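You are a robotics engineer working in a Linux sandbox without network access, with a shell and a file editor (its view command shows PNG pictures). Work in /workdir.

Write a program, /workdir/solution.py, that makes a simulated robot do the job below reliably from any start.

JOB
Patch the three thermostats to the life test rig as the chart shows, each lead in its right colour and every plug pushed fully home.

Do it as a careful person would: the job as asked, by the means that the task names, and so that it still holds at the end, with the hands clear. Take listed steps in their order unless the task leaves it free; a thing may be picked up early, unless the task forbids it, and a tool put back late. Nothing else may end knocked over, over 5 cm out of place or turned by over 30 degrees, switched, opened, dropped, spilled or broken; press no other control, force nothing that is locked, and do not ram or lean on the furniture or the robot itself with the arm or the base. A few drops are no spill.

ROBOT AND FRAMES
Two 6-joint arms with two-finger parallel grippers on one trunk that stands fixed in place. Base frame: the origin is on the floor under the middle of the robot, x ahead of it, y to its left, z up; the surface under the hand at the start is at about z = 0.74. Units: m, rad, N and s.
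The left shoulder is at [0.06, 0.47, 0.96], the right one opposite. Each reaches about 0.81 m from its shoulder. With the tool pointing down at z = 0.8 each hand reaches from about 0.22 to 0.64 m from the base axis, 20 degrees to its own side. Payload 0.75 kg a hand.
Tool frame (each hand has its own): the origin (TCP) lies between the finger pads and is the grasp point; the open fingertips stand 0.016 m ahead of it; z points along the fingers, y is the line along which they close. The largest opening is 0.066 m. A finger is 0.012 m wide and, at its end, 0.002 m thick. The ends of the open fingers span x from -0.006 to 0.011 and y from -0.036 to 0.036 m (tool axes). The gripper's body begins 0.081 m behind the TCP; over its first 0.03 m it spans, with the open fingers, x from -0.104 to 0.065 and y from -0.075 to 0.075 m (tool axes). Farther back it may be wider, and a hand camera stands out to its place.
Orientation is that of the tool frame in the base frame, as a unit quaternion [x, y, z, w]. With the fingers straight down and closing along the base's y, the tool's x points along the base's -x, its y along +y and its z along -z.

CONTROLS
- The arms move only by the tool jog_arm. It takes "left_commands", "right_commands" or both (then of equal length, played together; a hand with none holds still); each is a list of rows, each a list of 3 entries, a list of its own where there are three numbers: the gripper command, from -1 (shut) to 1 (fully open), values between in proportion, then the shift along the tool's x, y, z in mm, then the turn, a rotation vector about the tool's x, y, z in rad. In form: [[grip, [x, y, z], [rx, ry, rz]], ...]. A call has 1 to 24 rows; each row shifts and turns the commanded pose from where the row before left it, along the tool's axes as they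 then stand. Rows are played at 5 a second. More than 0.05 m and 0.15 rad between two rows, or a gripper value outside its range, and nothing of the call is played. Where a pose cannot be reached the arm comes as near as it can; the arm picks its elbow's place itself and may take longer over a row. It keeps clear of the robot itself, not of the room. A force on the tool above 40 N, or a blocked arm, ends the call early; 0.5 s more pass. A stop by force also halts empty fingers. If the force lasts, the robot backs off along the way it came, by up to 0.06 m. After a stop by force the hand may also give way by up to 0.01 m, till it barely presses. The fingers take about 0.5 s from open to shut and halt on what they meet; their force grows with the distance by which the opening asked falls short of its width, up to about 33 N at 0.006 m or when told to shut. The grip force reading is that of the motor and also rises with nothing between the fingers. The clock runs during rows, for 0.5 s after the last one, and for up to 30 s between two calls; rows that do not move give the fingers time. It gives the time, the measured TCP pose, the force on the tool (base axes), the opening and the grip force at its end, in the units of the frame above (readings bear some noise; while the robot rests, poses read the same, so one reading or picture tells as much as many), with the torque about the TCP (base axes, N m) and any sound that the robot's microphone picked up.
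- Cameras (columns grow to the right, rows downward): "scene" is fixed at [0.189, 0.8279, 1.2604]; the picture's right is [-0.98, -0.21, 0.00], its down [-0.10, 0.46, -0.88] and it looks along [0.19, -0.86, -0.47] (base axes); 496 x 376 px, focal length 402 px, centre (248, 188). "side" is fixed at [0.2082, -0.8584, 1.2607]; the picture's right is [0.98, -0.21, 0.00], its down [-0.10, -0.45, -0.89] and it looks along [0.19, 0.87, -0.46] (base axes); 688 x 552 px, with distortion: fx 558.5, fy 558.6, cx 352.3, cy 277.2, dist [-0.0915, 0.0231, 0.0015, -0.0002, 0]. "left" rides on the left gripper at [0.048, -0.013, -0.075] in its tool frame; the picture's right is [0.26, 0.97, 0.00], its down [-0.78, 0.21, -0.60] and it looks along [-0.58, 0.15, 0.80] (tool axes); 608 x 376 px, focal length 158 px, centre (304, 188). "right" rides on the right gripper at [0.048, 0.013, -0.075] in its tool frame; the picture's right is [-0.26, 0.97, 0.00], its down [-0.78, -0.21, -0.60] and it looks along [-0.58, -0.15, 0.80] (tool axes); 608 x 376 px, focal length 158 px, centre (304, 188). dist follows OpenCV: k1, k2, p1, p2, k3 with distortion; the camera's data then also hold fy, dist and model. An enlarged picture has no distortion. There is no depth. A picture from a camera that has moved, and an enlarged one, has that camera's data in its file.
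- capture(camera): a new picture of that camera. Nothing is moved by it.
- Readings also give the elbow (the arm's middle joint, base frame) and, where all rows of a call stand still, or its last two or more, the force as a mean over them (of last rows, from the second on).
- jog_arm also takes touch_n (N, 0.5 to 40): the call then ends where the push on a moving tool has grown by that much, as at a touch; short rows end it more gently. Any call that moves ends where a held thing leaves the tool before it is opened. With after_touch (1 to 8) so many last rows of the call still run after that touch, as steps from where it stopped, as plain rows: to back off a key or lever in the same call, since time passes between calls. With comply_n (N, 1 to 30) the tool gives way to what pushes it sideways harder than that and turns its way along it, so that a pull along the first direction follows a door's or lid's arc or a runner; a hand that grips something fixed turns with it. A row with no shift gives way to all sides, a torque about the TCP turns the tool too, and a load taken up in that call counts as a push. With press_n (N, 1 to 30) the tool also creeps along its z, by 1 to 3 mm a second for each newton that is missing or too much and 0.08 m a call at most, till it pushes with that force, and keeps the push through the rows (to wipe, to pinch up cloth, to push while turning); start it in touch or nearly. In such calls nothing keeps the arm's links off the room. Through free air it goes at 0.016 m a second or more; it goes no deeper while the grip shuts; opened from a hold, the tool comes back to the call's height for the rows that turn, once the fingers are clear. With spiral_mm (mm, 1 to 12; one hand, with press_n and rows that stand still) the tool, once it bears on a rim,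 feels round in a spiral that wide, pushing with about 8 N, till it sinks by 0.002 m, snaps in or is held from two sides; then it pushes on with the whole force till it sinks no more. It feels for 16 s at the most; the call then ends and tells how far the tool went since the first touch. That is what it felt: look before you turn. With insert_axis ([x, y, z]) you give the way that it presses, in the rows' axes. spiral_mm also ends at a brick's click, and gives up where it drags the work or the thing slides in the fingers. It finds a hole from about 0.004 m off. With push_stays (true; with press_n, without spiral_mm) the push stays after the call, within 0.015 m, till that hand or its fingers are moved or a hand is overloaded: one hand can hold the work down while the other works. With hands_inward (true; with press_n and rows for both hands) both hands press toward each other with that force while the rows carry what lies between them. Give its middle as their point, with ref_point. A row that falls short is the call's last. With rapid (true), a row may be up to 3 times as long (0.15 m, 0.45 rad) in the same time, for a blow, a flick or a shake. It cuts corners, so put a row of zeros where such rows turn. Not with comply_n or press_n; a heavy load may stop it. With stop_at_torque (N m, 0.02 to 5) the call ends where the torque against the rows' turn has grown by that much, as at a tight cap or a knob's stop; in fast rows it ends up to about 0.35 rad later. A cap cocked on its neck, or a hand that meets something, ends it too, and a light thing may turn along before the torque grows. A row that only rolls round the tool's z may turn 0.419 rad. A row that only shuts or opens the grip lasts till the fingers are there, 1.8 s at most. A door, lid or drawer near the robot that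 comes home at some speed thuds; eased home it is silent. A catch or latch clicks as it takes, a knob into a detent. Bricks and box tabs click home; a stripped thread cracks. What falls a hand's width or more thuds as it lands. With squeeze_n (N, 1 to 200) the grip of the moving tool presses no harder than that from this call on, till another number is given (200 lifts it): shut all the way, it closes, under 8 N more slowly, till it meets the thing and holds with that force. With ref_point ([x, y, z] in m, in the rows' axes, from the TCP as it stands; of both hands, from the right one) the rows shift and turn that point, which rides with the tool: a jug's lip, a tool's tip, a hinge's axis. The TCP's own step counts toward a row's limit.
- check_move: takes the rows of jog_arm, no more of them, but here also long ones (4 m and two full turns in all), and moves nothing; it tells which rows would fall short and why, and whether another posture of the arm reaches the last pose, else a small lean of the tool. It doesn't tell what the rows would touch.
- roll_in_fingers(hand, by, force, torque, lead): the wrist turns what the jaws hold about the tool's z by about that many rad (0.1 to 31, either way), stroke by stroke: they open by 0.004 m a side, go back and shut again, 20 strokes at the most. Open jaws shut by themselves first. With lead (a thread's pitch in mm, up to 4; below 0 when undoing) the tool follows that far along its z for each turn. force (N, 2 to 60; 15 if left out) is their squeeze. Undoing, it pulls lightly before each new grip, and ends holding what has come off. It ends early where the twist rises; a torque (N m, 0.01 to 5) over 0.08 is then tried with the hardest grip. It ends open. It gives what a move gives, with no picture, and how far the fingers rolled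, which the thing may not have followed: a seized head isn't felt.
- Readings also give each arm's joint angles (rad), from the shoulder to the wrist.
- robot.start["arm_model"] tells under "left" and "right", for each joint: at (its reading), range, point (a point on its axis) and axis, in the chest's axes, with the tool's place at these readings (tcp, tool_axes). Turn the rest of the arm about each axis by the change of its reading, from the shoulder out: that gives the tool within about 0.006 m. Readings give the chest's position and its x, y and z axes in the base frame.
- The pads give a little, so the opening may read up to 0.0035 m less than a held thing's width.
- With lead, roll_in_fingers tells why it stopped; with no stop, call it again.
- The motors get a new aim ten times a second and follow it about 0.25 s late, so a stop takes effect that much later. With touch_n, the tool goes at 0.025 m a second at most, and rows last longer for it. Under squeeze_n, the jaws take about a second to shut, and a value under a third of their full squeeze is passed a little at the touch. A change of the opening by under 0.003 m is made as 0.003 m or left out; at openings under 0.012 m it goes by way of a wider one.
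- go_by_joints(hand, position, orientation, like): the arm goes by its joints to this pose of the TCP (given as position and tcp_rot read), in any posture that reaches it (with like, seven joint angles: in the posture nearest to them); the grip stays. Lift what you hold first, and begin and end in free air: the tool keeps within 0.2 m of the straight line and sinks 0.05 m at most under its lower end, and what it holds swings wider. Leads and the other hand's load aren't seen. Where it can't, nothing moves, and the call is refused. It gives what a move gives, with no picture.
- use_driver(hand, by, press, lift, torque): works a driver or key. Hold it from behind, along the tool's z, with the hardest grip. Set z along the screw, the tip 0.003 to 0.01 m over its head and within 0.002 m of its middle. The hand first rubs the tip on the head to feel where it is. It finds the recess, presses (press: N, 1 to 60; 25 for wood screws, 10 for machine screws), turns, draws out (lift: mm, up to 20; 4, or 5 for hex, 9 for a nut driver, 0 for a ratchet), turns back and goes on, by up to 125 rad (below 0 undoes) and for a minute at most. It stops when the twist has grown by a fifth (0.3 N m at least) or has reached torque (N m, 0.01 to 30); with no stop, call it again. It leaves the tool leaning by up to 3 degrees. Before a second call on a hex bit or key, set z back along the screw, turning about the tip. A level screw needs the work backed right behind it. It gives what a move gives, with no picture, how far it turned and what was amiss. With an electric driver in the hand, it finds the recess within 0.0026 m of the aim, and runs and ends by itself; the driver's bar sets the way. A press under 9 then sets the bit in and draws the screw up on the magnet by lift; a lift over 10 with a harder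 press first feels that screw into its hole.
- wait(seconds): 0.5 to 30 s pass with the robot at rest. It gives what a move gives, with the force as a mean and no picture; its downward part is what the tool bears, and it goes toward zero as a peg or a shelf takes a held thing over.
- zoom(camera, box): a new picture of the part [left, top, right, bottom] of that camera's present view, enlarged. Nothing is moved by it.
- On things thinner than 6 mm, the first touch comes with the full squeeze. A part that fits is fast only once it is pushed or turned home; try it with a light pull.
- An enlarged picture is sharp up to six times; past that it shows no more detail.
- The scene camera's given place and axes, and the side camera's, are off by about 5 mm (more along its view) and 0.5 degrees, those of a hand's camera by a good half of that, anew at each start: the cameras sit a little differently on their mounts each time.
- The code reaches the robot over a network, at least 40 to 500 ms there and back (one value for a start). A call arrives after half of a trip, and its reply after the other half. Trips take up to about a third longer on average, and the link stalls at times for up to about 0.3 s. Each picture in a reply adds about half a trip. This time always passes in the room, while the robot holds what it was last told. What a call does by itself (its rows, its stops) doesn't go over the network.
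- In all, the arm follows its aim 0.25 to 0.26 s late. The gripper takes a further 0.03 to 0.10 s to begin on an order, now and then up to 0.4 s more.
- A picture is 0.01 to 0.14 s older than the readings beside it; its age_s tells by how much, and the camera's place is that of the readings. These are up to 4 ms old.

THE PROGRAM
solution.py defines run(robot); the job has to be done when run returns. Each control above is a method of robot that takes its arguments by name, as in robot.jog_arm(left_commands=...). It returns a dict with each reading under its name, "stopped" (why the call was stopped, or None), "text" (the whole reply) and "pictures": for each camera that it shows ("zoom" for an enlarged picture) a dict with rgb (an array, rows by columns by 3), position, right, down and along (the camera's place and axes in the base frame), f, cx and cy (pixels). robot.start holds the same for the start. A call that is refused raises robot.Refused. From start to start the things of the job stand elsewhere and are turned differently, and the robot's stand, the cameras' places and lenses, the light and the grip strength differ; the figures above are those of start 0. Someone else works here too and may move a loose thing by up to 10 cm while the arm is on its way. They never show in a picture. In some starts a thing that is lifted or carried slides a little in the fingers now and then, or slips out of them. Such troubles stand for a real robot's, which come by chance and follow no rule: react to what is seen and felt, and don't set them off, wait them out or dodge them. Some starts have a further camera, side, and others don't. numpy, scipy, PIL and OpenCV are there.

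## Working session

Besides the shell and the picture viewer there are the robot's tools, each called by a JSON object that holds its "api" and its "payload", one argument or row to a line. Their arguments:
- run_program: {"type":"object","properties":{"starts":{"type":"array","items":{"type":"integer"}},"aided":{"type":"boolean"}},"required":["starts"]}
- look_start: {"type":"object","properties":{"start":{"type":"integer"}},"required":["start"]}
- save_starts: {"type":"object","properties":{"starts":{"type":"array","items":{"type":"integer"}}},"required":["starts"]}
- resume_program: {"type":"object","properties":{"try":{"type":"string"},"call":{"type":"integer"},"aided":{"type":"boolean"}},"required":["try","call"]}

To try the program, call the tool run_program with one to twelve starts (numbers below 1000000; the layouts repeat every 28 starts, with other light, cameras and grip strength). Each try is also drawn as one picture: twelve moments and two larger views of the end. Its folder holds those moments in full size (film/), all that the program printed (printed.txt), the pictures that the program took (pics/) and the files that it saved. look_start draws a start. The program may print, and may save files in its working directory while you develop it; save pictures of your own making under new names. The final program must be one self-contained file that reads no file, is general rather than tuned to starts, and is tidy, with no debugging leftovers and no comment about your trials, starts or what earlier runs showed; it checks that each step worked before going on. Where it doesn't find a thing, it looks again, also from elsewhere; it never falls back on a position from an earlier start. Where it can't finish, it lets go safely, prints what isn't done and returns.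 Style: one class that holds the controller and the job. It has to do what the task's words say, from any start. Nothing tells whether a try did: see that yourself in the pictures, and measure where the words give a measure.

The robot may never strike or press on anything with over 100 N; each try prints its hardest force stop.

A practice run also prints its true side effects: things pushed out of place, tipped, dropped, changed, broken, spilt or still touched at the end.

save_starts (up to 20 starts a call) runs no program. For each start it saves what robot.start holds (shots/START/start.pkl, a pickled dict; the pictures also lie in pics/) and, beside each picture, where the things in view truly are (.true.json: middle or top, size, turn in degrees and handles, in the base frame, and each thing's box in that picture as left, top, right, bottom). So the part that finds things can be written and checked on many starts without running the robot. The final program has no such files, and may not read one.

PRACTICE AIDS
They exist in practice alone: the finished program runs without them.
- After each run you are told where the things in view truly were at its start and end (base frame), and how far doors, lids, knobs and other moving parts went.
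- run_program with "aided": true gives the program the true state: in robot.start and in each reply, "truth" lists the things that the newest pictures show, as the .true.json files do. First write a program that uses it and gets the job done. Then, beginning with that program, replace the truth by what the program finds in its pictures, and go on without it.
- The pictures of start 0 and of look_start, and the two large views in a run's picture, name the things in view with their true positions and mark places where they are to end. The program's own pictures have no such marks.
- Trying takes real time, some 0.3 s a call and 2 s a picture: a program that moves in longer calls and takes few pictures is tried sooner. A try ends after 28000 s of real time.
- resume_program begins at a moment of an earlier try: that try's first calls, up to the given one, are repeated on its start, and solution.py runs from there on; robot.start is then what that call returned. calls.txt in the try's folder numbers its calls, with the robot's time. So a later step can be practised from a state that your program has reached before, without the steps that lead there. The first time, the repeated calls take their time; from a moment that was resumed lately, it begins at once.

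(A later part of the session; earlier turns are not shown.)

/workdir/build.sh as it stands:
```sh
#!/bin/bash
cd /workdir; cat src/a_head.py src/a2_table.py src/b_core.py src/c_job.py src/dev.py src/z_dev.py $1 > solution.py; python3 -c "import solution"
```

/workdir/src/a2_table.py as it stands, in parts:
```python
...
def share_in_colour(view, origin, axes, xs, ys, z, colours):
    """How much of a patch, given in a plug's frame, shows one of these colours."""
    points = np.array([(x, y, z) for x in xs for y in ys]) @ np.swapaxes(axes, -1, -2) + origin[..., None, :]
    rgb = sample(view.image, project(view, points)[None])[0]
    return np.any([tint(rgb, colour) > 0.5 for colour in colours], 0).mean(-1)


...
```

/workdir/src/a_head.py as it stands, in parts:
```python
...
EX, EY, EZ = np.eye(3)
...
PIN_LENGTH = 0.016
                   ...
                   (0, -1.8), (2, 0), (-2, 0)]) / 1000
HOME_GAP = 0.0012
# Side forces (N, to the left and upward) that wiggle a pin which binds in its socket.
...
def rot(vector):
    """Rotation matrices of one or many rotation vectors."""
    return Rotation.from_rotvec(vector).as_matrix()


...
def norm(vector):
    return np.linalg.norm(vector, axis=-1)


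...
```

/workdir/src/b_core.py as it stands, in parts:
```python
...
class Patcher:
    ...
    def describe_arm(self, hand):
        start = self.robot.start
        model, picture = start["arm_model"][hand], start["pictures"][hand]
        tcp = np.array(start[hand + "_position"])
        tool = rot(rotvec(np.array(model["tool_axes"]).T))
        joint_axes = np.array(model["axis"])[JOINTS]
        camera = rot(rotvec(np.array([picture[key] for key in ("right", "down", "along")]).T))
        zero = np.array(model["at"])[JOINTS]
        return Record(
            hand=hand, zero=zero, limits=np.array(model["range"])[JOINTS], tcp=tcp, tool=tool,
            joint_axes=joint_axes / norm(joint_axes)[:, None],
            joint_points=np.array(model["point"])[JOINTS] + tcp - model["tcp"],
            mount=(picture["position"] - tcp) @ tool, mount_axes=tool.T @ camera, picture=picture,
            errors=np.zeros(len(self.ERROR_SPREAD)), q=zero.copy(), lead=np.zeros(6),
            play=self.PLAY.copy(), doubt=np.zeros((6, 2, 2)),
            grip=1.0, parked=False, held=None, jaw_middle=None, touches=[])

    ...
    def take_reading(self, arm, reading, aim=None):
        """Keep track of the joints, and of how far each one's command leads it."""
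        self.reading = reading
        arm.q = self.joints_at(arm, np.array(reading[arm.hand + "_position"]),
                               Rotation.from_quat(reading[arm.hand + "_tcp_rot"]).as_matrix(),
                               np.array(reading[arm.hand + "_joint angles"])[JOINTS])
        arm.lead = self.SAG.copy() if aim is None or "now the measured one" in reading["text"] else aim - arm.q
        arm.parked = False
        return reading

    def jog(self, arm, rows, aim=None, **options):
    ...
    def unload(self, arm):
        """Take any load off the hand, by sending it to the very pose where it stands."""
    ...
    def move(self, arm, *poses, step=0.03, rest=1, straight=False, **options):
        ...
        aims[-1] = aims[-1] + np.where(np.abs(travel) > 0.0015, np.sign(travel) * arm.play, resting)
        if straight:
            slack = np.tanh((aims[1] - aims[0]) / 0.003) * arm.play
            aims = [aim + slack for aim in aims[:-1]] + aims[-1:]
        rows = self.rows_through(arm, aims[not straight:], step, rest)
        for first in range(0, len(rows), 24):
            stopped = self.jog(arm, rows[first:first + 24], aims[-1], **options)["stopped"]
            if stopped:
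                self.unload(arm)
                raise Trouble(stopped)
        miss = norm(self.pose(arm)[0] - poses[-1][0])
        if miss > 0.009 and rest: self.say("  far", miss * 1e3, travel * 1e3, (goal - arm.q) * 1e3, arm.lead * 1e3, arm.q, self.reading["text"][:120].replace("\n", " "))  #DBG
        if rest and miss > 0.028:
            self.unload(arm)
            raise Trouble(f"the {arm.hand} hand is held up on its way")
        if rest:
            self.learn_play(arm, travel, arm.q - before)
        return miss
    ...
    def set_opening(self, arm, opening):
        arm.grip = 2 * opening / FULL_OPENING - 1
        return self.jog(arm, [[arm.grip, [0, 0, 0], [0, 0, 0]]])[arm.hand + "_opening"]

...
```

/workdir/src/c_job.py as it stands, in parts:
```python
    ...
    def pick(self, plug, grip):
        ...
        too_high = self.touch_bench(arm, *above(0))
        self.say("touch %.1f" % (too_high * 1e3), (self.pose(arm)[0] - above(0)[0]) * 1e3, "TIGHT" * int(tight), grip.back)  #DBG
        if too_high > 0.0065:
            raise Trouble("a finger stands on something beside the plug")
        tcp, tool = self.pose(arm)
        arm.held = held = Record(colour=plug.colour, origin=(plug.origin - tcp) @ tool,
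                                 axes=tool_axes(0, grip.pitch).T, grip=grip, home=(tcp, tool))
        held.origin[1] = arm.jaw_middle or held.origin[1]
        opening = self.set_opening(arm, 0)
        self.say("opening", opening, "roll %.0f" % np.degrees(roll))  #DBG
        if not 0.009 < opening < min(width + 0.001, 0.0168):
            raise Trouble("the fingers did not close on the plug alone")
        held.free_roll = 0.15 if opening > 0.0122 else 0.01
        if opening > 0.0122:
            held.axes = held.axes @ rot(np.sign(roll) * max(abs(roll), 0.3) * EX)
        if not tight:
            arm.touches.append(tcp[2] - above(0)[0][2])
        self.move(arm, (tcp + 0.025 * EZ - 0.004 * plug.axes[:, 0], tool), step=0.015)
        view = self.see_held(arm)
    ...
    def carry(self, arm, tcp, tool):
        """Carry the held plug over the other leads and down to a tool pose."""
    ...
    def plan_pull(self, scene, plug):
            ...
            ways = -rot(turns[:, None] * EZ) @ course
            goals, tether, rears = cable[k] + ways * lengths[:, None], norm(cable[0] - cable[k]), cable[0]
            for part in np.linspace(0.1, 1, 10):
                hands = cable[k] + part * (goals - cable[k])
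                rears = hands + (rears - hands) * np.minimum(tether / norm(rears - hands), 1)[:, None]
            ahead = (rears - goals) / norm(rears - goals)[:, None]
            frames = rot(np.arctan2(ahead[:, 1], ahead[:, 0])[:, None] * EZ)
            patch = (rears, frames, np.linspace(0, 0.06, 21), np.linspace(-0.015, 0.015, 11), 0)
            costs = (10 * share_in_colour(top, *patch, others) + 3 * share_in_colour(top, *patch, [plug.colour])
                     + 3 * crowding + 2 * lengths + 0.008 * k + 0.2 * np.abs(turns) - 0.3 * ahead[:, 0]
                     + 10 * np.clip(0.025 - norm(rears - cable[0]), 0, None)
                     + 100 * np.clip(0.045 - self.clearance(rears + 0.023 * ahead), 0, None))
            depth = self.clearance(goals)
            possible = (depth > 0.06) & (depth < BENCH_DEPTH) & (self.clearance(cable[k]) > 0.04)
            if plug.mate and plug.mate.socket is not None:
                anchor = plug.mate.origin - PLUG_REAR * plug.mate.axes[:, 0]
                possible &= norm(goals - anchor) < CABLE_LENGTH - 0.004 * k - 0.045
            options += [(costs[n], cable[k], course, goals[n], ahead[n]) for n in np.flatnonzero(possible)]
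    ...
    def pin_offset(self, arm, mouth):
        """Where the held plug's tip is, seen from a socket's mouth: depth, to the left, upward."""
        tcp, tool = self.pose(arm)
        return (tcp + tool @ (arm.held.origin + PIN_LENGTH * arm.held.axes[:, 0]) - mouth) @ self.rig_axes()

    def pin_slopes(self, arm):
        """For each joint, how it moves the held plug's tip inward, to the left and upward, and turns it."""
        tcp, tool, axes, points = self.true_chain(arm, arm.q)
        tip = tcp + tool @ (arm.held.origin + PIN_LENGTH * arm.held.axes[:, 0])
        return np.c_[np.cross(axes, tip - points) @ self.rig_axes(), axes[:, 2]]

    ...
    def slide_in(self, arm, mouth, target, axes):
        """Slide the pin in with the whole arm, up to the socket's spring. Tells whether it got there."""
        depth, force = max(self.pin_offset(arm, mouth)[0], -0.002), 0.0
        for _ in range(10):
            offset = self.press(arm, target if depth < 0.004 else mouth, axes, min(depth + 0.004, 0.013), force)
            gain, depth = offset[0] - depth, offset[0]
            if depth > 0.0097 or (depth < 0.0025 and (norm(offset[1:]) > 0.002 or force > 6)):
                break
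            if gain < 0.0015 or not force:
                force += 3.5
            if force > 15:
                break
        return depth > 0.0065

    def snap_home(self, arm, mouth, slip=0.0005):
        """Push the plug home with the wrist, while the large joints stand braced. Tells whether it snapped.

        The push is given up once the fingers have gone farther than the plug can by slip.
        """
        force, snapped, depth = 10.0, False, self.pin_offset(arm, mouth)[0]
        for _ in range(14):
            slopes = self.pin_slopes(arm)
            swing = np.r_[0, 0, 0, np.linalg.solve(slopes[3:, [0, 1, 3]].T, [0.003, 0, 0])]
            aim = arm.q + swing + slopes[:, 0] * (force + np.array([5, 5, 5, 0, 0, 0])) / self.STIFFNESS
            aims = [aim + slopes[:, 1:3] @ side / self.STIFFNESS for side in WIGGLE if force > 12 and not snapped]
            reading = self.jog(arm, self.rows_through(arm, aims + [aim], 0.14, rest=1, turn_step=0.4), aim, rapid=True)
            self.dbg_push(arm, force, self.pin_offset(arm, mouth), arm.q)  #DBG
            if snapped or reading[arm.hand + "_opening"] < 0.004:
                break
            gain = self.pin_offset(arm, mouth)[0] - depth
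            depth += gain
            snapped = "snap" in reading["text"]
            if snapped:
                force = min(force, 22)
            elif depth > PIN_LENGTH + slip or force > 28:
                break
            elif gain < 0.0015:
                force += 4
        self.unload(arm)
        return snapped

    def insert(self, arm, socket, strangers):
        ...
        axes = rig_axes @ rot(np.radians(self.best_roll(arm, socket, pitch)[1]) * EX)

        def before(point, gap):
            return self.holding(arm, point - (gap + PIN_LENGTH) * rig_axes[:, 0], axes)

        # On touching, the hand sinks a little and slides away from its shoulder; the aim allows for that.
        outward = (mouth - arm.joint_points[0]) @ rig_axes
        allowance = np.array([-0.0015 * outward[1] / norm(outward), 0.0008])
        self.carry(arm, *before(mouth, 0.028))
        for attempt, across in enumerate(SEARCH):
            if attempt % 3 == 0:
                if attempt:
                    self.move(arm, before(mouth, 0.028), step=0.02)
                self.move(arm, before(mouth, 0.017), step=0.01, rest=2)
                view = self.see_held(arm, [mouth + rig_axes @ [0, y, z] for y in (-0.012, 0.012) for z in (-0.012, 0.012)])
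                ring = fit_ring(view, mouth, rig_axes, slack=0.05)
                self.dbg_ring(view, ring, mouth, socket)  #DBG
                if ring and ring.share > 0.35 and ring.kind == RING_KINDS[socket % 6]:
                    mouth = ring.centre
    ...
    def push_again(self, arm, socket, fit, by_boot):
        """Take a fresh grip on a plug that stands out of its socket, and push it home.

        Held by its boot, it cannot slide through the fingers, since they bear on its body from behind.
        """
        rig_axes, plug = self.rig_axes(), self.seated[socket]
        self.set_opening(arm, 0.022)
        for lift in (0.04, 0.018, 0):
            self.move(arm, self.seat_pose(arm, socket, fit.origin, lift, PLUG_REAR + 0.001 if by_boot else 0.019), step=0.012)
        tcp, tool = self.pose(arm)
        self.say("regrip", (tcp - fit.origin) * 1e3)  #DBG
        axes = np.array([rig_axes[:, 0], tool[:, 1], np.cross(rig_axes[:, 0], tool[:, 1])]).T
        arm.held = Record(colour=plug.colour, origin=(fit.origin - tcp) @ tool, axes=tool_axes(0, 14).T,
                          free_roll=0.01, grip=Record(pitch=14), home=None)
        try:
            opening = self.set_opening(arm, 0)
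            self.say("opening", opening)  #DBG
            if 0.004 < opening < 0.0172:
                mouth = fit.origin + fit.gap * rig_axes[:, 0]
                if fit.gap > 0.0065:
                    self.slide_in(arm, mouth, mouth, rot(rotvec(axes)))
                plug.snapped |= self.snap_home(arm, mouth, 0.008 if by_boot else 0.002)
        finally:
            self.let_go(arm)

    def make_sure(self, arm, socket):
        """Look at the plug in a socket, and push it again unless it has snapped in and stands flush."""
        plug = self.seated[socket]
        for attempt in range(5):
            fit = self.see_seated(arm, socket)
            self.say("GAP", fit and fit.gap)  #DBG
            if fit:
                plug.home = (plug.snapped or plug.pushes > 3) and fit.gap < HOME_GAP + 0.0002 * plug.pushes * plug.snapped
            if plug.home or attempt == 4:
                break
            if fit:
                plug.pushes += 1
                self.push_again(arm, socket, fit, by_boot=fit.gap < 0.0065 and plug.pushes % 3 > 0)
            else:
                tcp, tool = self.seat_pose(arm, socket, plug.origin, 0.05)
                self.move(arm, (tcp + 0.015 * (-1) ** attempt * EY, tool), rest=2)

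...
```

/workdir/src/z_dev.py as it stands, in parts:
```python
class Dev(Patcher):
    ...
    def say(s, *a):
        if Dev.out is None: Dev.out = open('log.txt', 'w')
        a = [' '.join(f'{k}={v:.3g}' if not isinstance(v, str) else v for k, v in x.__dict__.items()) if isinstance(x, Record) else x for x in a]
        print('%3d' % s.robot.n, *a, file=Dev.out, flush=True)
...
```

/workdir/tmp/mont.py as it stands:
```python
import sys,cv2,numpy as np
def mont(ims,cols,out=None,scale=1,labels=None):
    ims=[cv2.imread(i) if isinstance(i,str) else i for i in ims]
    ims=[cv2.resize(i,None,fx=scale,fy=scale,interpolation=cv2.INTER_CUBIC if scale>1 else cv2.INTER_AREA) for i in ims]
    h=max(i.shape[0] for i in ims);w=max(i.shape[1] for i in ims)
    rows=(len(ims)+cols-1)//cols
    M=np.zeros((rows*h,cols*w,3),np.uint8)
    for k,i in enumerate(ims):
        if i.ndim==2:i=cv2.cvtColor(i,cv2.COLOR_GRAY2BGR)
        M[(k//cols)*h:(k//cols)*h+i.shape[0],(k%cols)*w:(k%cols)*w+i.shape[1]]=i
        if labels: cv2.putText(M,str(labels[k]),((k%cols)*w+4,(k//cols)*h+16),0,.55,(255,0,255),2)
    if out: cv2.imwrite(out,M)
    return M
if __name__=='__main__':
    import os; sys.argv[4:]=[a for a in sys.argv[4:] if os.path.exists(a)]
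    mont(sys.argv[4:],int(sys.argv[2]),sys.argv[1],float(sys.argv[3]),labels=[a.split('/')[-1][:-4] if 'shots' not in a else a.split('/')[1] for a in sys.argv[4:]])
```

```bash
cd /workdir; cat src/a2_table.py; cat src/dev.py src/z_dev.py; cat tmp/rep.sh
```

```text
def top_view(views, low, high, cell, in_sight):
    """Views from one viewpoint, merged into one that looks straight down on the bench."""
    origin = np.mean([view.origin for view in views], 0)
    xs, ys = np.arange(low[0], high[0], cell), np.arange(low[1], high[1], cell)
    grid = np.stack(np.meshgrid(xs, ys, [LYING_Z], indexing="ij"), -1)[:, :, 0]
    total, weights = np.zeros(grid.shape, np.float32), np.zeros(grid.shape[:2], np.float32)
    for view in views:
        pixels = project(view, grid)
        size = np.array(view.image.shape[1::-1])
        weight = np.clip(np.minimum(pixels - 1, size - 2 - pixels).min(-1), 0, 60) ** 2
        rays = (grid - view.origin) @ view.axes @ view.arm.mount_axes.T
        weight *= np.clip((rays[..., 0] / np.abs(rays[..., 2]) + FINGER_SLOPE) / 0.1, 0, 1) ** 2 * in_sight(origin, grid)
        total += sample(view.image, pixels) * weight[..., None]
        weights += weight
    return Record(image=total / np.maximum(weights, 1e-6)[..., None], seen=weights > 0, origin=origin, cell=cell,
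                  axes=np.array([EY, EX, -EZ]).T, f=(origin[2] - LYING_Z) / cell,
                  centre=(origin[1::-1] - [ys[0], xs[0]]) / cell)


def plug_guesses(top, own, other):
    """Middles and headings of the patches in a top view that are shaped like a plug's body."""
    cell = 0.0015
    shrink = top.cell / cell
    own, other = (cv2.resize(mask, None, fx=shrink, fy=shrink, interpolation=cv2.INTER_AREA) for mask in (own, other))
    x, y = np.mgrid[-18:19, -18:19] * cell
    angles, scores = np.arange(18) * np.pi / 18, []
    for angle in angles:
        along = np.abs(x * np.cos(angle) + y * np.sin(angle))
        across = np.abs(y * np.cos(angle) - x * np.sin(angle))
        body = (along < BODY_LENGTH / 2) & (across < HALF_WIDTH)
        around = (along < BODY_LENGTH / 2 + 0.006) & (across < HALF_WIDTH + 0.006) & ~body
        filled, hidden = (cv2.filter2D(mask, -1, body / body.sum()) for mask in (own, other))
        scores.append(filled + np.minimum(0.6 * hidden, filled) - 0.5 * cv2.filter2D(own, -1, around / around.sum()))
    best, which = np.max(scores, 0), np.argmax(scores, 0)
    peaks = np.argwhere((best > 0.5) & (best == cv2.dilate(best, np.ones((7, 7)))))
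    return [(on_plane(top, (peak[::-1] + 0.5) / shrink - 0.5, LYING_Z * EZ, EZ), angles[which[tuple(peak)]])
            for peak in peaks[np.argsort(-best[tuple(peaks.T)])][:40]]


def match_plug(top, maps, middle, angle):
    """The best match of a plug's shape near a guess, by what shows on its body, on its pin and round it."""
    lean = np.abs((middle - top.origin) @ rot(angle * EZ))[:2] / (top.origin[2] - LYING_Z)
    length, width = np.array([BODY_LENGTH / 2, HALF_WIDTH]) + HALF_WIDTH * lean * 0.8
    body = [(x, y) for x in np.linspace(-1, 1, 9) * (length - 0.0015) for y in np.linspace(-1, 1, 5) * (width - 0.0015)]
    boot = [(-0.021, y) for y in (-0.002, 0.002)]
    pin = [(x, 0) for x in np.linspace(length + 0.003, 0.028, 5)]
    rim = ([(x, side * (width + 0.003)) for x in np.linspace(-0.012, 0.012, 5) for side in (1, -1)]
           + [(x, side * 0.0045) for x in (length + 0.003, length + 0.006) for side in (1, -1)]
           + [(-length - 0.005, side * (width + 0.001)) for side in (1, -1)])
    places = complex(*middle[:2]) + np.exp(1j * angle) * np.add.outer(np.arange(-8, 9), 1j * np.arange(-4, 5)).ravel() / 1000
    turns = np.exp(1j * (angle + np.radians(np.arange(-16, 17, 4))))
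    values = []
    for points, image in zip((body + boot, pin, rim), maps):
        spots = (places[:, None, None] + turns[:, None] * (np.array(points) @ [1, 1j])).reshape(-1, len(points))
        values.append(sample(image, project(top, np.stack([spots.real, spots.imag, 0 * spots.real + LYING_Z], -1))).mean(1))
    scores = values[0] + 0.4 * values[1] - 0.6 * values[2]
    place, turn = divmod(scores.argmax(), len(turns))
    axes = rot(np.angle(turns[turn]) * EZ)
    return dict(origin=np.array([places[place].real, places[place].imag, LYING_Z]) + axes[:, 0] * BODY_LENGTH / 2,
                axes=axes, score=scores.max() / 1.4)


def find_plugs(top):
    """The sure and the doubtful plugs that lie on the bench, best match first."""
    grey = top.image.min(2)
    bench = cv2.medianBlur(grey.astype(np.uint8), 21) + 8.0
    steel = np.clip((grey / bench - 1.1) / 0.5, 0, 1).astype(np.float32)
    masks = {colour: np.clip((tint(top.image, colour) - 0.25) / 0.35, 0, 1) for colour in COLOURS}
    coloured = cv2.morphologyEx(np.max(list(masks.values()), 0), cv2.MORPH_CLOSE, np.ones((5, 5)))
    matches = []
    for colour, own in masks.items():
        maps = (0.6 * own + 1.4 * coloured - 1, np.maximum(2 * steel, coloured) - 1, own)
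        matches += [Record(colour=colour, socket=None, mate=None, **match_plug(top, maps, middle, angle + turn))
                    for middle, angle in plug_guesses(top, own, coloured - own) for turn in (0, np.pi)]
    sure, doubtful = [], []
    for plug in sorted(matches, key=lambda plug: -plug.score):
        rivals = [other.colour for other in sure if norm(body_middle(plug) - body_middle(other)) < 0.0105]
        if plug.score > 0.1 and plug.colour not in rivals:
            (sure if plug.score > SURE_SCORE and not rivals else doubtful).append(plug)
    return sure, doubtful


def body_middle(plug):
    return plug.origin - plug.axes[:, 0] * BODY_LENGTH / 2


def plug_box(origin, axes, pad):
    """Corners of a box round a plug."""
    return np.array([[x, y, z] for x in (PIN_LENGTH + pad, -PLUG_REAR - pad)
                     for y in (-HALF_WIDTH - pad, HALF_WIDTH + pad) for z in (-HALF_WIDTH, HALF_WIDTH)]) @ axes.T + origin


def share_in_colour(view, origin, axes, xs, ys, z, colours):
    """How much of a patch, given in a plug's frame, shows one of these colours."""
    points = np.array([(x, y, z) for x in xs for y in ys]) @ np.swapaxes(axes, -1, -2) + origin[..., None, :]
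    rgb = sample(view.image, project(view, points)[None])[0]
    return np.any([tint(rgb, colour) > 0.5 for colour in colours], 0).mean(-1)


def covered(view, plug, back, ahead=0.004):
    """Whether another lead lies on a plug where the fingers take it, or ahead of that."""
    others = [colour for colour in COLOURS if colour != plug.colour]
    return share_in_colour(view, plug.origin, rot(np.radians(heading(plug)) * EZ), np.linspace(-back - 0.008, ahead, 25),
                           (-0.003, 0, 0.003), HALF_WIDTH, others) > 0.04


def hemmed_in(view, plug, back, width):
    """Whether anything lies beside a plug, where the fingers would close."""
    ys = np.outer([1, -1], width / 2 + np.arange(0.003, 0.0091, 0.001)).ravel()
    return share_in_colour(view, plug.origin, rot(np.radians(heading(plug)) * EZ), np.linspace(-0.009, 0.009, 13) - back,
                           ys, -0.002, COLOURS) > 0.02


def cable_roughness(top, colour):
    """For each pixel, the cost of leading a cable of this colour through it; less where it may be hidden."""
    masks = {c: cv2.GaussianBlur((tint(top.image, c) > 0.4).astype(np.float32), (0, 0), 0.001 / top.cell)
             for c in COLOURS}
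    hidden = np.clip(sum(masks[c] for c in COLOURS if c != colour) + ~top.seen, 0, 1)
    return (np.clip(1 - 1.15 * masks[colour], 0, 1) * (1 - 0.7 * hidden)).astype(np.float32)


def cable_start(top, plug):
    """Where a plug's cable begins in a top view, and its course there, as complex numbers."""
    at, behind = project(top, plug.origin - np.outer([PLUG_REAR, PLUG_REAR + 0.005], plug.axes[:, 0])) @ [1, 1j]
    return at * top.cell, (behind - at) / abs(behind - at)


def cable_trails(top, roughness, plug, most):
    """Follow a plug's cable step by step. Yields the length, and the likely trails with their courses and costs."""
    step, turns = 0.004, np.linspace(-0.4, 0.4, 9)
    trails, course = (np.array([value]) for value in cable_start(top, plug))
    trails, cost = trails[:, None], np.zeros(1)
    for length in np.arange(step, most, step):
        course = (course[:, None] * np.exp(1j * turns)).ravel()
        place = np.repeat(trails[:, -1], len(turns)) + step * course
        pixels = np.c_[place.real, place.imag] / top.cell
        cost = (cost[:, None] + 2.5 * turns ** 2).ravel() + 1 - sample(1 - roughness, pixels[None])[0]
        order = np.argsort(cost)
        cells = np.round(np.c_[place.real / 0.002, place.imag / 0.002, np.angle(course) / 0.2]) @ [1e6, 1e2, 1]
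        keep = order[np.sort(np.unique(cells[order], return_index=True)[1])[:900]]
        trails, course, cost = np.c_[trails[keep // len(turns)], place[keep]], course[keep], cost[keep]
        yield length, trails, course, cost


def cable_behind(top, plug, length):
    """Points along the first stretch of a plug's cable."""
    *_, (_, trails, _, _) = cable_trails(top, cable_roughness(top, plug.colour), plug, length)
    return on_plane(top, np.c_[trails[0].real, trails[0].imag] / top.cell, LYING_Z * EZ, EZ)


def follow_cable(top, roughness, start, ends):
    """The cost of the best smooth path, one lead long, from a plug's rear to each other plug's."""
    best, goals = np.full(len(ends), np.inf), [cable_start(top, end) for end in ends]
    for length, trails, course, cost in cable_trails(top, roughness, start, CABLE_LENGTH + 0.09):
        for k, (end, (at, outward)) in enumerate(zip(ends, goals)):
            raised = (start.socket is not None) + (end.socket is not None)
            stretch = (length - CABLE_LENGTH - 0.015 * raised) / (0.015 + 0.012 * raised)
            total = cost + np.abs((trails[:, -1] - at) / 0.004) ** 2 + 2 * np.abs(course + outward) ** 2 + stretch ** 2
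            best[k] = min(best[k], total.min())
    return best


def pair_plugs(top, colour, plugs, doubtful, guessing):
    """Trace the cables of one colour, and give each plug its mate. Gives the doubtful plugs that are mates.

    With guessing, plugs that are left over count as mates even where their cable cannot be traced.
    """
    plugs, doubtful = ([plug for plug in group if plug.colour == colour][:most]
                       for group, most in ((plugs, 8), (doubtful, 14)))
    roughness, count, ends = cable_roughness(top, colour), len(plugs), plugs + doubtful
    costs = np.array([follow_cable(top, roughness, plug, ends) for plug in plugs]).reshape(count, len(ends))
    costs[:, :count] = np.minimum(costs[:, :count], costs[:, :count].T)
    costs[:, count:] += [2 * UNPAIRED_COST * (SURE_SCORE - plug.score) for plug in doubtful]
    for a, b in np.ndindex(costs.shape):
        apart = norm(ends[a].origin - ends[b].origin)
        if guessing and b < count and apart < CABLE_LENGTH:
            costs[a, b] = min(costs[a, b], UNPAIRED_COST * (1.6 + apart))
        for seated, free in ((ends[a], ends[b]), (ends[b], ends[a])):
            if seated.socket is not None:
                costs[a, b] += UNPAIRED_COST * (2 * (free.socket is not None) + any(
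                    norm(free.origin - stranger) < 0.009 for stranger in seated.strangers))

    def pairings(rest):
        if not rest:
            yield 0.0, []
            return
        for cost, pairs in pairings(rest[1:]):
            yield cost + UNPAIRED_COST, pairs
        for other in rest[1:]:
            if costs[rest[0], other] < 2 * UNPAIRED_COST:
                for cost, pairs in pairings([k for k in rest[1:] if k != other]):
                    yield cost + costs[rest[0], other], pairs + [(rest[0], other)]

    def join(a, b, margin):
        ends[a].mate, ends[b].mate = ends[b], ends[a]
        ends[a].margin = ends[b].margin = margin
        ends[a].cost = ends[b].cost = costs[a, b]  #DBG

    ranked = sorted(pairings(list(range(count))))
    for a, b in ranked[0][1]:
        join(a, b, next(cost for cost, pairs in ranked if (a, b) not in pairs) - ranked[0][0])
    for a, b in sorted(np.ndindex(costs.shape), key=lambda pair: costs[pair]):
        if b >= count and not ends[a].mate and not ends[b].mate and costs[a, b] < 2 * UNPAIRED_COST:
            join(a, b, 2 * UNPAIRED_COST - costs[a, b])
    return [plug for plug in doubtful if plug.mate]


def loop_of(first, second, outward):
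    """Points along the cable of a lead that is plugged into two sockets, as seen from above."""
    t = np.linspace(0, 1, 30)[:, None]
    reach = 0.175 - 0.22 * norm(first - second)
    return (first + (second - first) * (3 * t ** 2 - 2 * t ** 3) + outward * (PLUG_REAR + 3 * reach * t * (1 - t)))[:, :2]


import pickle, time, sys, os
np.set_printoptions(precision=2, suppress=True, linewidth=200, floatmode='fixed')
class Spy:
    """dev only: counts calls"""
    def __init__(s, robot, n=0): s.r = robot; s.n = n; s.start = robot.start; s.Refused = robot.Refused; s.last = robot.start
    def __getattr__(s, k):
        f = getattr(s.r, k)
        def g(**kw):
            s.n += 1; s.last = f(**kw); return s.last
        return g
def checkpoint(P, name):
    d = {k: v for k, v in P.__dict__.items() if k not in ('robot', 'failures')}
    pickle.dump((P.robot.n, d), open(f'cp_{name}.pkl', 'wb')); print('checkpoint', name, 'call', P.robot.n)
def restore(robot, path):
    n, d = pickle.load(open(path, 'rb')); P = Patcher.__new__(Patcher); P.__dict__.update(d); P.robot = Spy(robot, n); P.failures = (Trouble, robot.Refused); return P
def slim(v):
    d = dict(v.__dict__); d['image'] = v.image.round().astype(np.uint8)
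    if 'arm' in d: d['arm'] = Record(hand=v.arm.hand, mount=v.arm.mount, mount_axes=v.arm.mount_axes, errors=v.arm.errors.copy())
    return Record(**d)
def draw(v, plugs=(), rings=(), name=None, axes=np.eye(3)):
    im = np.ascontiguousarray(np.clip(v.image, 0, 255).astype(np.uint8)[..., ::-1])
    for p in plugs:
        if p is None: continue
        pts = plug_outline(v, p.origin, p.axes, 5)[0]
        if len(pts):
            for u in project(v, pts @ p.axes.T + p.origin): cv2.circle(im, tuple(int(x) for x in u.round()), 0, (255, 255, 0), 1)
    for r in rings:
        if r is None: continue
        t = np.linspace(0, 6.3, 40)
        for u in project(v, r.centre + r.radius * (np.cos(t)[:, None] * axes[:, 1] + np.sin(t)[:, None] * axes[:, 2])):
            cv2.circle(im, tuple(int(x) for x in u.round()), 1, (0, 255, 0), -1)
    if name: cv2.imwrite(name, im)
    return im

class Dev(Patcher):
    out = None; k = 0; pushes = []
    def say(s, *a):
        if Dev.out is None: Dev.out = open('log.txt', 'w')
        a = [' '.join(f'{k}={v:.3g}' if not isinstance(v, str) else v for k, v in x.__dict__.items()) if isinstance(x, Record) else x for x in a]
        print('%3d' % s.robot.n, *a, file=Dev.out, flush=True)
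    def dbg_point(s, name):
        d = {k: v for k, v in s.__dict__.items() if k not in ('robot', 'failures')}
        pickle.dump((s.robot.n, d), open(f'cp_{name}.pkl', 'wb')); s.say('checkpoint', name)
    def dbg_scan(s, views, top, plugs):
        s.dbg_point('%03d' % s.robot.n)
        im = draw(top, plugs)
        for p in plugs + list(s.seated.values()):
            m = getattr(p, 'mate', None)
            if m: cv2.line(im, *[tuple(int(x) for x in project(top, e.origin - .038 * e.axes[:, 0])) for e in (p, m)], (255, 0, 255), 1)
        cv2.imwrite('d%03d_top.jpg' % s.robot.n, im)
        pickle.dump((slim(top), s.seated, s.rig), open('d%03d_top.pkl' % s.robot.n, 'wb'))
        s.say('scan', ' '.join('%s%.0f/%.0f%s' % (p.colour[0], p.origin[0] * 1e3, p.origin[1] * 1e3, ('' if p.mate and p.margin > 6 else '?') + ('' if p.score > SURE_SCORE else '~')) for p in sorted(plugs, key=lambda p: -p.origin[1])))
    def dbg_view(s, tag, view, fits):
        draw(view, fits, name='d%03d_%s.jpg' % (s.robot.n, tag)); f = fits[0]; arm = view.arm; tcp, tool = s.pose(arm)
        if f is None or f.share < .55 or tag == 'seat': pickle.dump((slim(view), f, tcp, tool, arm.held), open('d%03d_%s.pkl' % (s.robot.n, tag), 'wb'))
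        if f is None: s.say(tag, None); return
        s.say(tag, (f.origin if tag != 'held' else (f.origin - tcp) @ tool) * 1e3, np.degrees(rotvec(f.axes if tag != 'held' else tool_axes(0, arm.held.grip.pitch) @ tool.T @ f.axes)), '%.2f' % f.share)
    def dbg_ring(s, view, ring, mouth, socket):
        s.say('ring', *([(ring.centre - mouth) * 1e3, '%.2f' % ring.share, ring.kind] if ring else [None]))
    def dbg_push(s, arm, force, off, goal):
        r = s.reading; F = np.array(r.get(arm.hand + '_mean force', r[arm.hand + '_ft_force'])); tool = s.pose(arm)[1]
        s.say('  push', force, off * 1e3, F, r[arm.hand + '_moment'], np.degrees(rotvec(tool @ s.true_chain(arm, goal)[1].T)), 'SNAP' if 'snap' in r['text'] else '', (r['stopped'] or '')[:90])
        Dev.pushes.append((arm.hand, force, arm.q.copy(), arm.lead.copy(), F, np.array(r[arm.hand + '_moment']), off, 'snap' in r['text'], r['stopped'], s.true_chain(arm, arm.q)))
        pickle.dump(Dev.pushes, open('pushes.pkl', 'wb'))
    def dbg_pull(s, top, cable, point, goal, ahead, cost):
        im = draw(top); P = lambda p: tuple(int(x) for x in project(top, p))
        for c in cable: cv2.circle(im, P(c), 0, (255, 255, 255), 1)
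        cv2.arrowedLine(im, P(point), P(goal), (255, 0, 255), 1); cv2.line(im, P(goal), P(goal + ahead * .07), (255, 255, 0), 1)
        cv2.imwrite('d%03d_pull.jpg' % s.robot.n, im); s.say('PULL', point * 1e3, goal * 1e3, '%.2f' % cost)
    def dbg_cable(s, view, strip, shown, offsets):
        im = draw(view)
        for u in project(view, strip[::4].reshape(-1, 3)): cv2.circle(im, tuple(int(x) for x in u), 0, (255, 255, 255), 1)
        cv2.imwrite('d%03d_cable.jpg' % s.robot.n, im); s.say('cable at', offsets[shown.argmax()] * 1e3, shown.max())
    def dbg_end(s):
        ims = []
        for hand, y in (('right', -0.22), ('left' if s.rig[1] > 0 else 'right', 0.0), ('left', 0.22)):
            try:
                top = s.scan(s.use(hand), y + s.rig[1]).top
                ims.append(draw(top)[200:int((s.rig[0] - .15) / .0008), 175:575])
            except Trouble as e: s.say('end', e)
        cv2.imwrite('end.jpg', np.hstack(ims))
    def dbg_after(s, arm, mouth):
        try: s.see_held(arm)
        except Trouble: pass
        tcp, tool = s.pose(arm); s.say('  shoulder', (tcp + tool @ arm.held.origin - mouth) * 1e3, s.reading[arm.hand + '_ft_force'])

def run(robot):
    P = Dev(Spy(robot)); t0 = time.time()
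    try: P.do_job()
    except Exception as e:
        import traceback; open('crash.txt', 'w').write(traceback.format_exc()); print('CRASH', repr(e)[:200], traceback.extract_tb(e.__traceback__)[-1].name)
    finally:
        L = open('log.txt').read()
        print('seated', len(P.seated), 'home', sum(p.home for p in P.seated.values()), 'snapped', sum(p.snapped for p in P.seated.values()), 'pulls', L.count('PULL'), 'no snap', L.count('NO SNAP'), 'miss', L.count('MISS'), 'troubles', L.count('TROUBLE'), 'shifts', L.count('shift to'), 'real %.0f s' % (time.time() - t0))
#!/bin/bash
cd /workdir; python3 tmp/ev.py $1 | sed 's/ far[0-9]*//g' | sed -E 's/\| [0-9]+:s[0-9]+[rby]( m)*( tight)?( m)* \|/|/g; s/\| [0-9]+:s[0-9]+[rby]( m)*( tight)?( m)* \|/|/g'; python3 tmp/gap.py $1; python3 tmp/sn2.py $1 | tail -1; python3 tmp/mont.py tmp/m.png 2 0.7 runs/$1_start*/end.jpg
```

```bash
cd /workdir; cp -r src tmp/src_v5; python3 - <<'E'
import re
def sub(path, a, b):
    s = open(path).read(); assert s.count(a) == 1, (path, a, s.count(a)); open(path, 'w').write(s.replace(a, b))
B, C, A = 'src/b_core.py', 'src/c_job.py', 'src/a_head.py'
sub(B, "grip=1.0, parked=False, held=None, jaw_middle=None, touches=[])", "grip=1.0, parked=False, held=None, snapped=False, jaw_middle=None, touches=[])")
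sub(B, "        arm.parked = False\n        return reading", "        arm.parked = False\n        arm.snapped |= \"snap\" in reading[\"text\"]\n        return reading")
sub(C, '''    def snap_home(self, arm, mouth, slip=0.0005):''', '''    def snap_home(self, arm, mouth, slip=0.0005, most_force=28):''')
sub(C, '''        force, snapped, depth = 10.0, False, self.pin_offset(arm, mouth)[0]
        for _ in range(14):
            slopes = self.pin_slopes(arm)
''', '''        force, depth = 14.0 if arm.snapped else 10.0, self.pin_offset(arm, mouth)[0]
        for _ in range(14):
            slopes, last = self.pin_slopes(arm), arm.snapped
''')
sub(C, "if force > 12 and not snapped]", "if force > 12 and not last]")
sub(C, '''            if snapped or reading[arm.hand''', '''            if last or reading[arm.hand''')
sub(C, '''            snapped = "snap" in reading["text"]
            if snapped:
                force = min(force, 22)
            elif depth > PIN_LENGTH + slip or force > 28:''', '''            if arm.snapped:
                force = min(force, 22)
            elif depth > PIN_LENGTH + slip or force > most_force:''')
sub(C, "        self.unload(arm)\n        return snapped", "        self.unload(arm)\n        return arm.snapped")
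sub(C, "            if depth > 0.0097 or (depth", "            if arm.snapped or depth > 0.0097 or (depth")
sub(C, "        return depth > 0.0065", "        return arm.snapped or depth > 0.0065")
sub(C, "        self.carry(arm, *before(mouth, 0.028))\n", "        self.carry(arm, *before(mouth, 0.028))\n        arm.snapped = False\n")
sub(C, '''            opening = self.set_opening(arm, 0)
            self.say("opening", opening)  #DBG
''', '''            opening, arm.snapped = self.set_opening(arm, 0), False
            self.say("opening", opening)  #DBG
''')
sub(C, "self.snap_home(arm, mouth, 0.008 if by_boot else 0.002)", "self.snap_home(arm, mouth, 0.008 if by_boot else 0.002,\n                                               20 if plug.snapped and fit.gap < 0.002 else 28)")
sub(C, '''                plug.home = (plug.snapped or plug.pushes > 3) and fit.gap < HOME_GAP + 0.0002 * plug.pushes * plug.snapped
''', '''                if plug.snapped:
                    plug.home = fit.gap < HOME_GAP + 0.0002 * plug.pushes
                else:
                    plug.home = fit.gap < min(0.0005 * plug.pushes, HOME_GAP) and plug.pushes > 0
''')
sub(A, "HOME_GAP = 0.0012", "HOME_GAP = 0.0013")
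# pulls: avoid crossing other cables on the way
sub(C, '''            costs = (10 * share_in_colour(top, *patch, others) + 3 * share_in_colour(top, *patch, [plug.colour])
''', '''            paths = rot(np.arctan2(ways[:, 1], ways[:, 0])[:, None] * EZ) * lengths[:, None, None]
            crossed = lengths * share_in_colour(top, cable[k], paths, np.linspace(0, 1, 60), [0], 0, others)
            costs = (10 * share_in_colour(top, *patch, others) + 3 * share_in_colour(top, *patch, [plug.colour])
                     + 100 * crossed
''')
E
./build.sh; grep -n "pin_share\|dbg_after\|RING_RADIUS\|\.margin\|\.lopsided\|\.radius" src/a_head.py src/a2_table.py src/b_core.py src/c_job.py; grep -h -o "snap[^.]*\." runs/032_start18/calls.txt | sort | uniq -c | head; ls runs/032_start18 | grep -v "^d[0-9]\|^cp_"
```

```text
src/a_head.py:23:RING_RADIUS = 0.009
src/a_head.py:221:    return Record(colour=colour, origin=at, axes=turned, pin_share=close[is_pin].sum() / max(is_pin.sum(), 1),
src/a_head.py:244:        rim = weight @ radii[3:-3] / weight.sum(1) - RING_RADIUS
src/a_head.py:258:    return Record(centre=centre, radius=RING_RADIUS + x[0], kind=kind, share=close.mean(),
src/a_head.py:275:            if ring and ring.kind and ring.share > 0.7 and abs(ring.radius / RING_RADIUS - 1) < 0.3]
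src/a2_table.py:198:        ends[a].margin = ends[b].margin = margin
src/c_job.py:581:                             and other.margin > 6 and other is not plug and other is not mate]
calls.txt
end.jpg
film
film.png
log.txt
pics
printed.txt
pushes.pkl
solution.py
```

{"api": "save_starts", "payload": {
  "starts": [1001,52013,730458,999999]
}}

```text
shots/1001: start.pkl, pics/000_scene.true.json, pics/000_right.true.json, pics/000_left.true.json, pics/000_side.true.json
shots/52013: start.pkl, pics/000_scene.true.json, pics/000_right.true.json, pics/000_left.true.json, pics/000_side.true.json
shots/730458: start.pkl, pics/000_scene.true.json, pics/000_right.true.json, pics/000_left.true.json, pics/000_side.true.json
shots/999999: start.pkl, pics/000_scene.true.json, pics/000_right.true.json, pics/000_left.true.json, pics/000_side.true.json
```

```bash
cd /workdir; python3 - <<'E'
def sub(path, a, b):
    s = open(path).read(); assert s.count(a) == 1, (path, a, s.count(a)); open(path, 'w').write(s.replace(a, b))
A='src/a_head.py'
sub(A, '''axes=turned, pin_share=close[is_pin].sum() / max(is_pin.sum(), 1),
''', '''axes=turned,
''')
sub(A, '''share=close.mean(),
                  lopsided=norm(basis[close, 1:3].mean(0)) if close.any() else 1.0)''', '''share=close.mean())''')
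E
./build.sh; python3 tmp/mont.py tmp/m.png 2 1.0 shots/{1001,52013,730458,999999}/pics/000_side.png; python3 - <<'E'
import json
d=json.load(open('/workdir/shots/1001/pics/000_side.true.json'))
print(str(d)[:1500])
E
```

```text
{'time_s': 0.0, 'things': [{'name': 'red test lead', 'centre': [0.406, 0.254, 0.743], 'corners': [[0.351, 0.279, 0.742], [0.345, 0.254, 0.742], [0.475, 0.222, 0.746], [0.481, 0.259, 0.746]], 'top_z': 0.746, 'box': [226, 440, 335, 504]}, {'name': 'red test plug', 'centre': [0.506, 0.255, 0.746], 'size': [0.012, 0.012, 0.054], 'yaw': -100.0, 'tilt': 90, 'foot_top_z': [0.74, 0.752], 'box': [193, 443, 229, 463]}, {'name': 'red test plug', 'centre': [0.499, 0.217, 0.746], 'size': [0.012, 0.012, 0.054], 'yaw': -100.0, 'tilt': 90, 'foot_top_z': [0.74, 0.752], 'box': [213, 426, 248, 445]}, {'name': 'blue test lead', 'centre': [0.386, 0.164, 0.743], 'corners': [[0.46, 0.181, 0.746], [0.326, 0.177, 0.742], [0.325, 0.148, 0.742], [0.459, 0.143, 0.746]], 'top_z': 0.746, 'box': [271, 405, 379, 450]}, {'name': 'blue test plug', 'centre': [0.485, 0.181, 0.746], 'size': [0.012, 0.012, 0.054], 'yaw': -91.0, 'tilt': 90, 'foot_top_z': [0.74, 0.752], 'box': [235, 412, 272, 427]}, {'name': 'blue test plug', 'centre': [0.484, 0.143, 0.746], 'size': [0.012, 0.012, 0.054], 'yaw': -91.0, 'tilt': 90, 'foot_top_z': [0.74, 0.752], 'box': [248, 395, 284, 410]}, {'name': 'yellow test lead', 'centre': [0.321, 0.055, 0.743], 'corners': [[0.393, 0.08, 0.746], [0.259, 0.063, 0.742], [0.264, 0.037, 0.742], [0.396, 0.042, 0.746]], 'top_z': 0.746, 'box': [345, 373, 443, 406]}, {'name': 'yellow test plug', 'centre': [0.418, 0.082, 0.746], 'size': [0.012, 0.012, 0.054], 'yaw': -86.0, 'tilt': 90, 'foot_top_z': [0.7
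```

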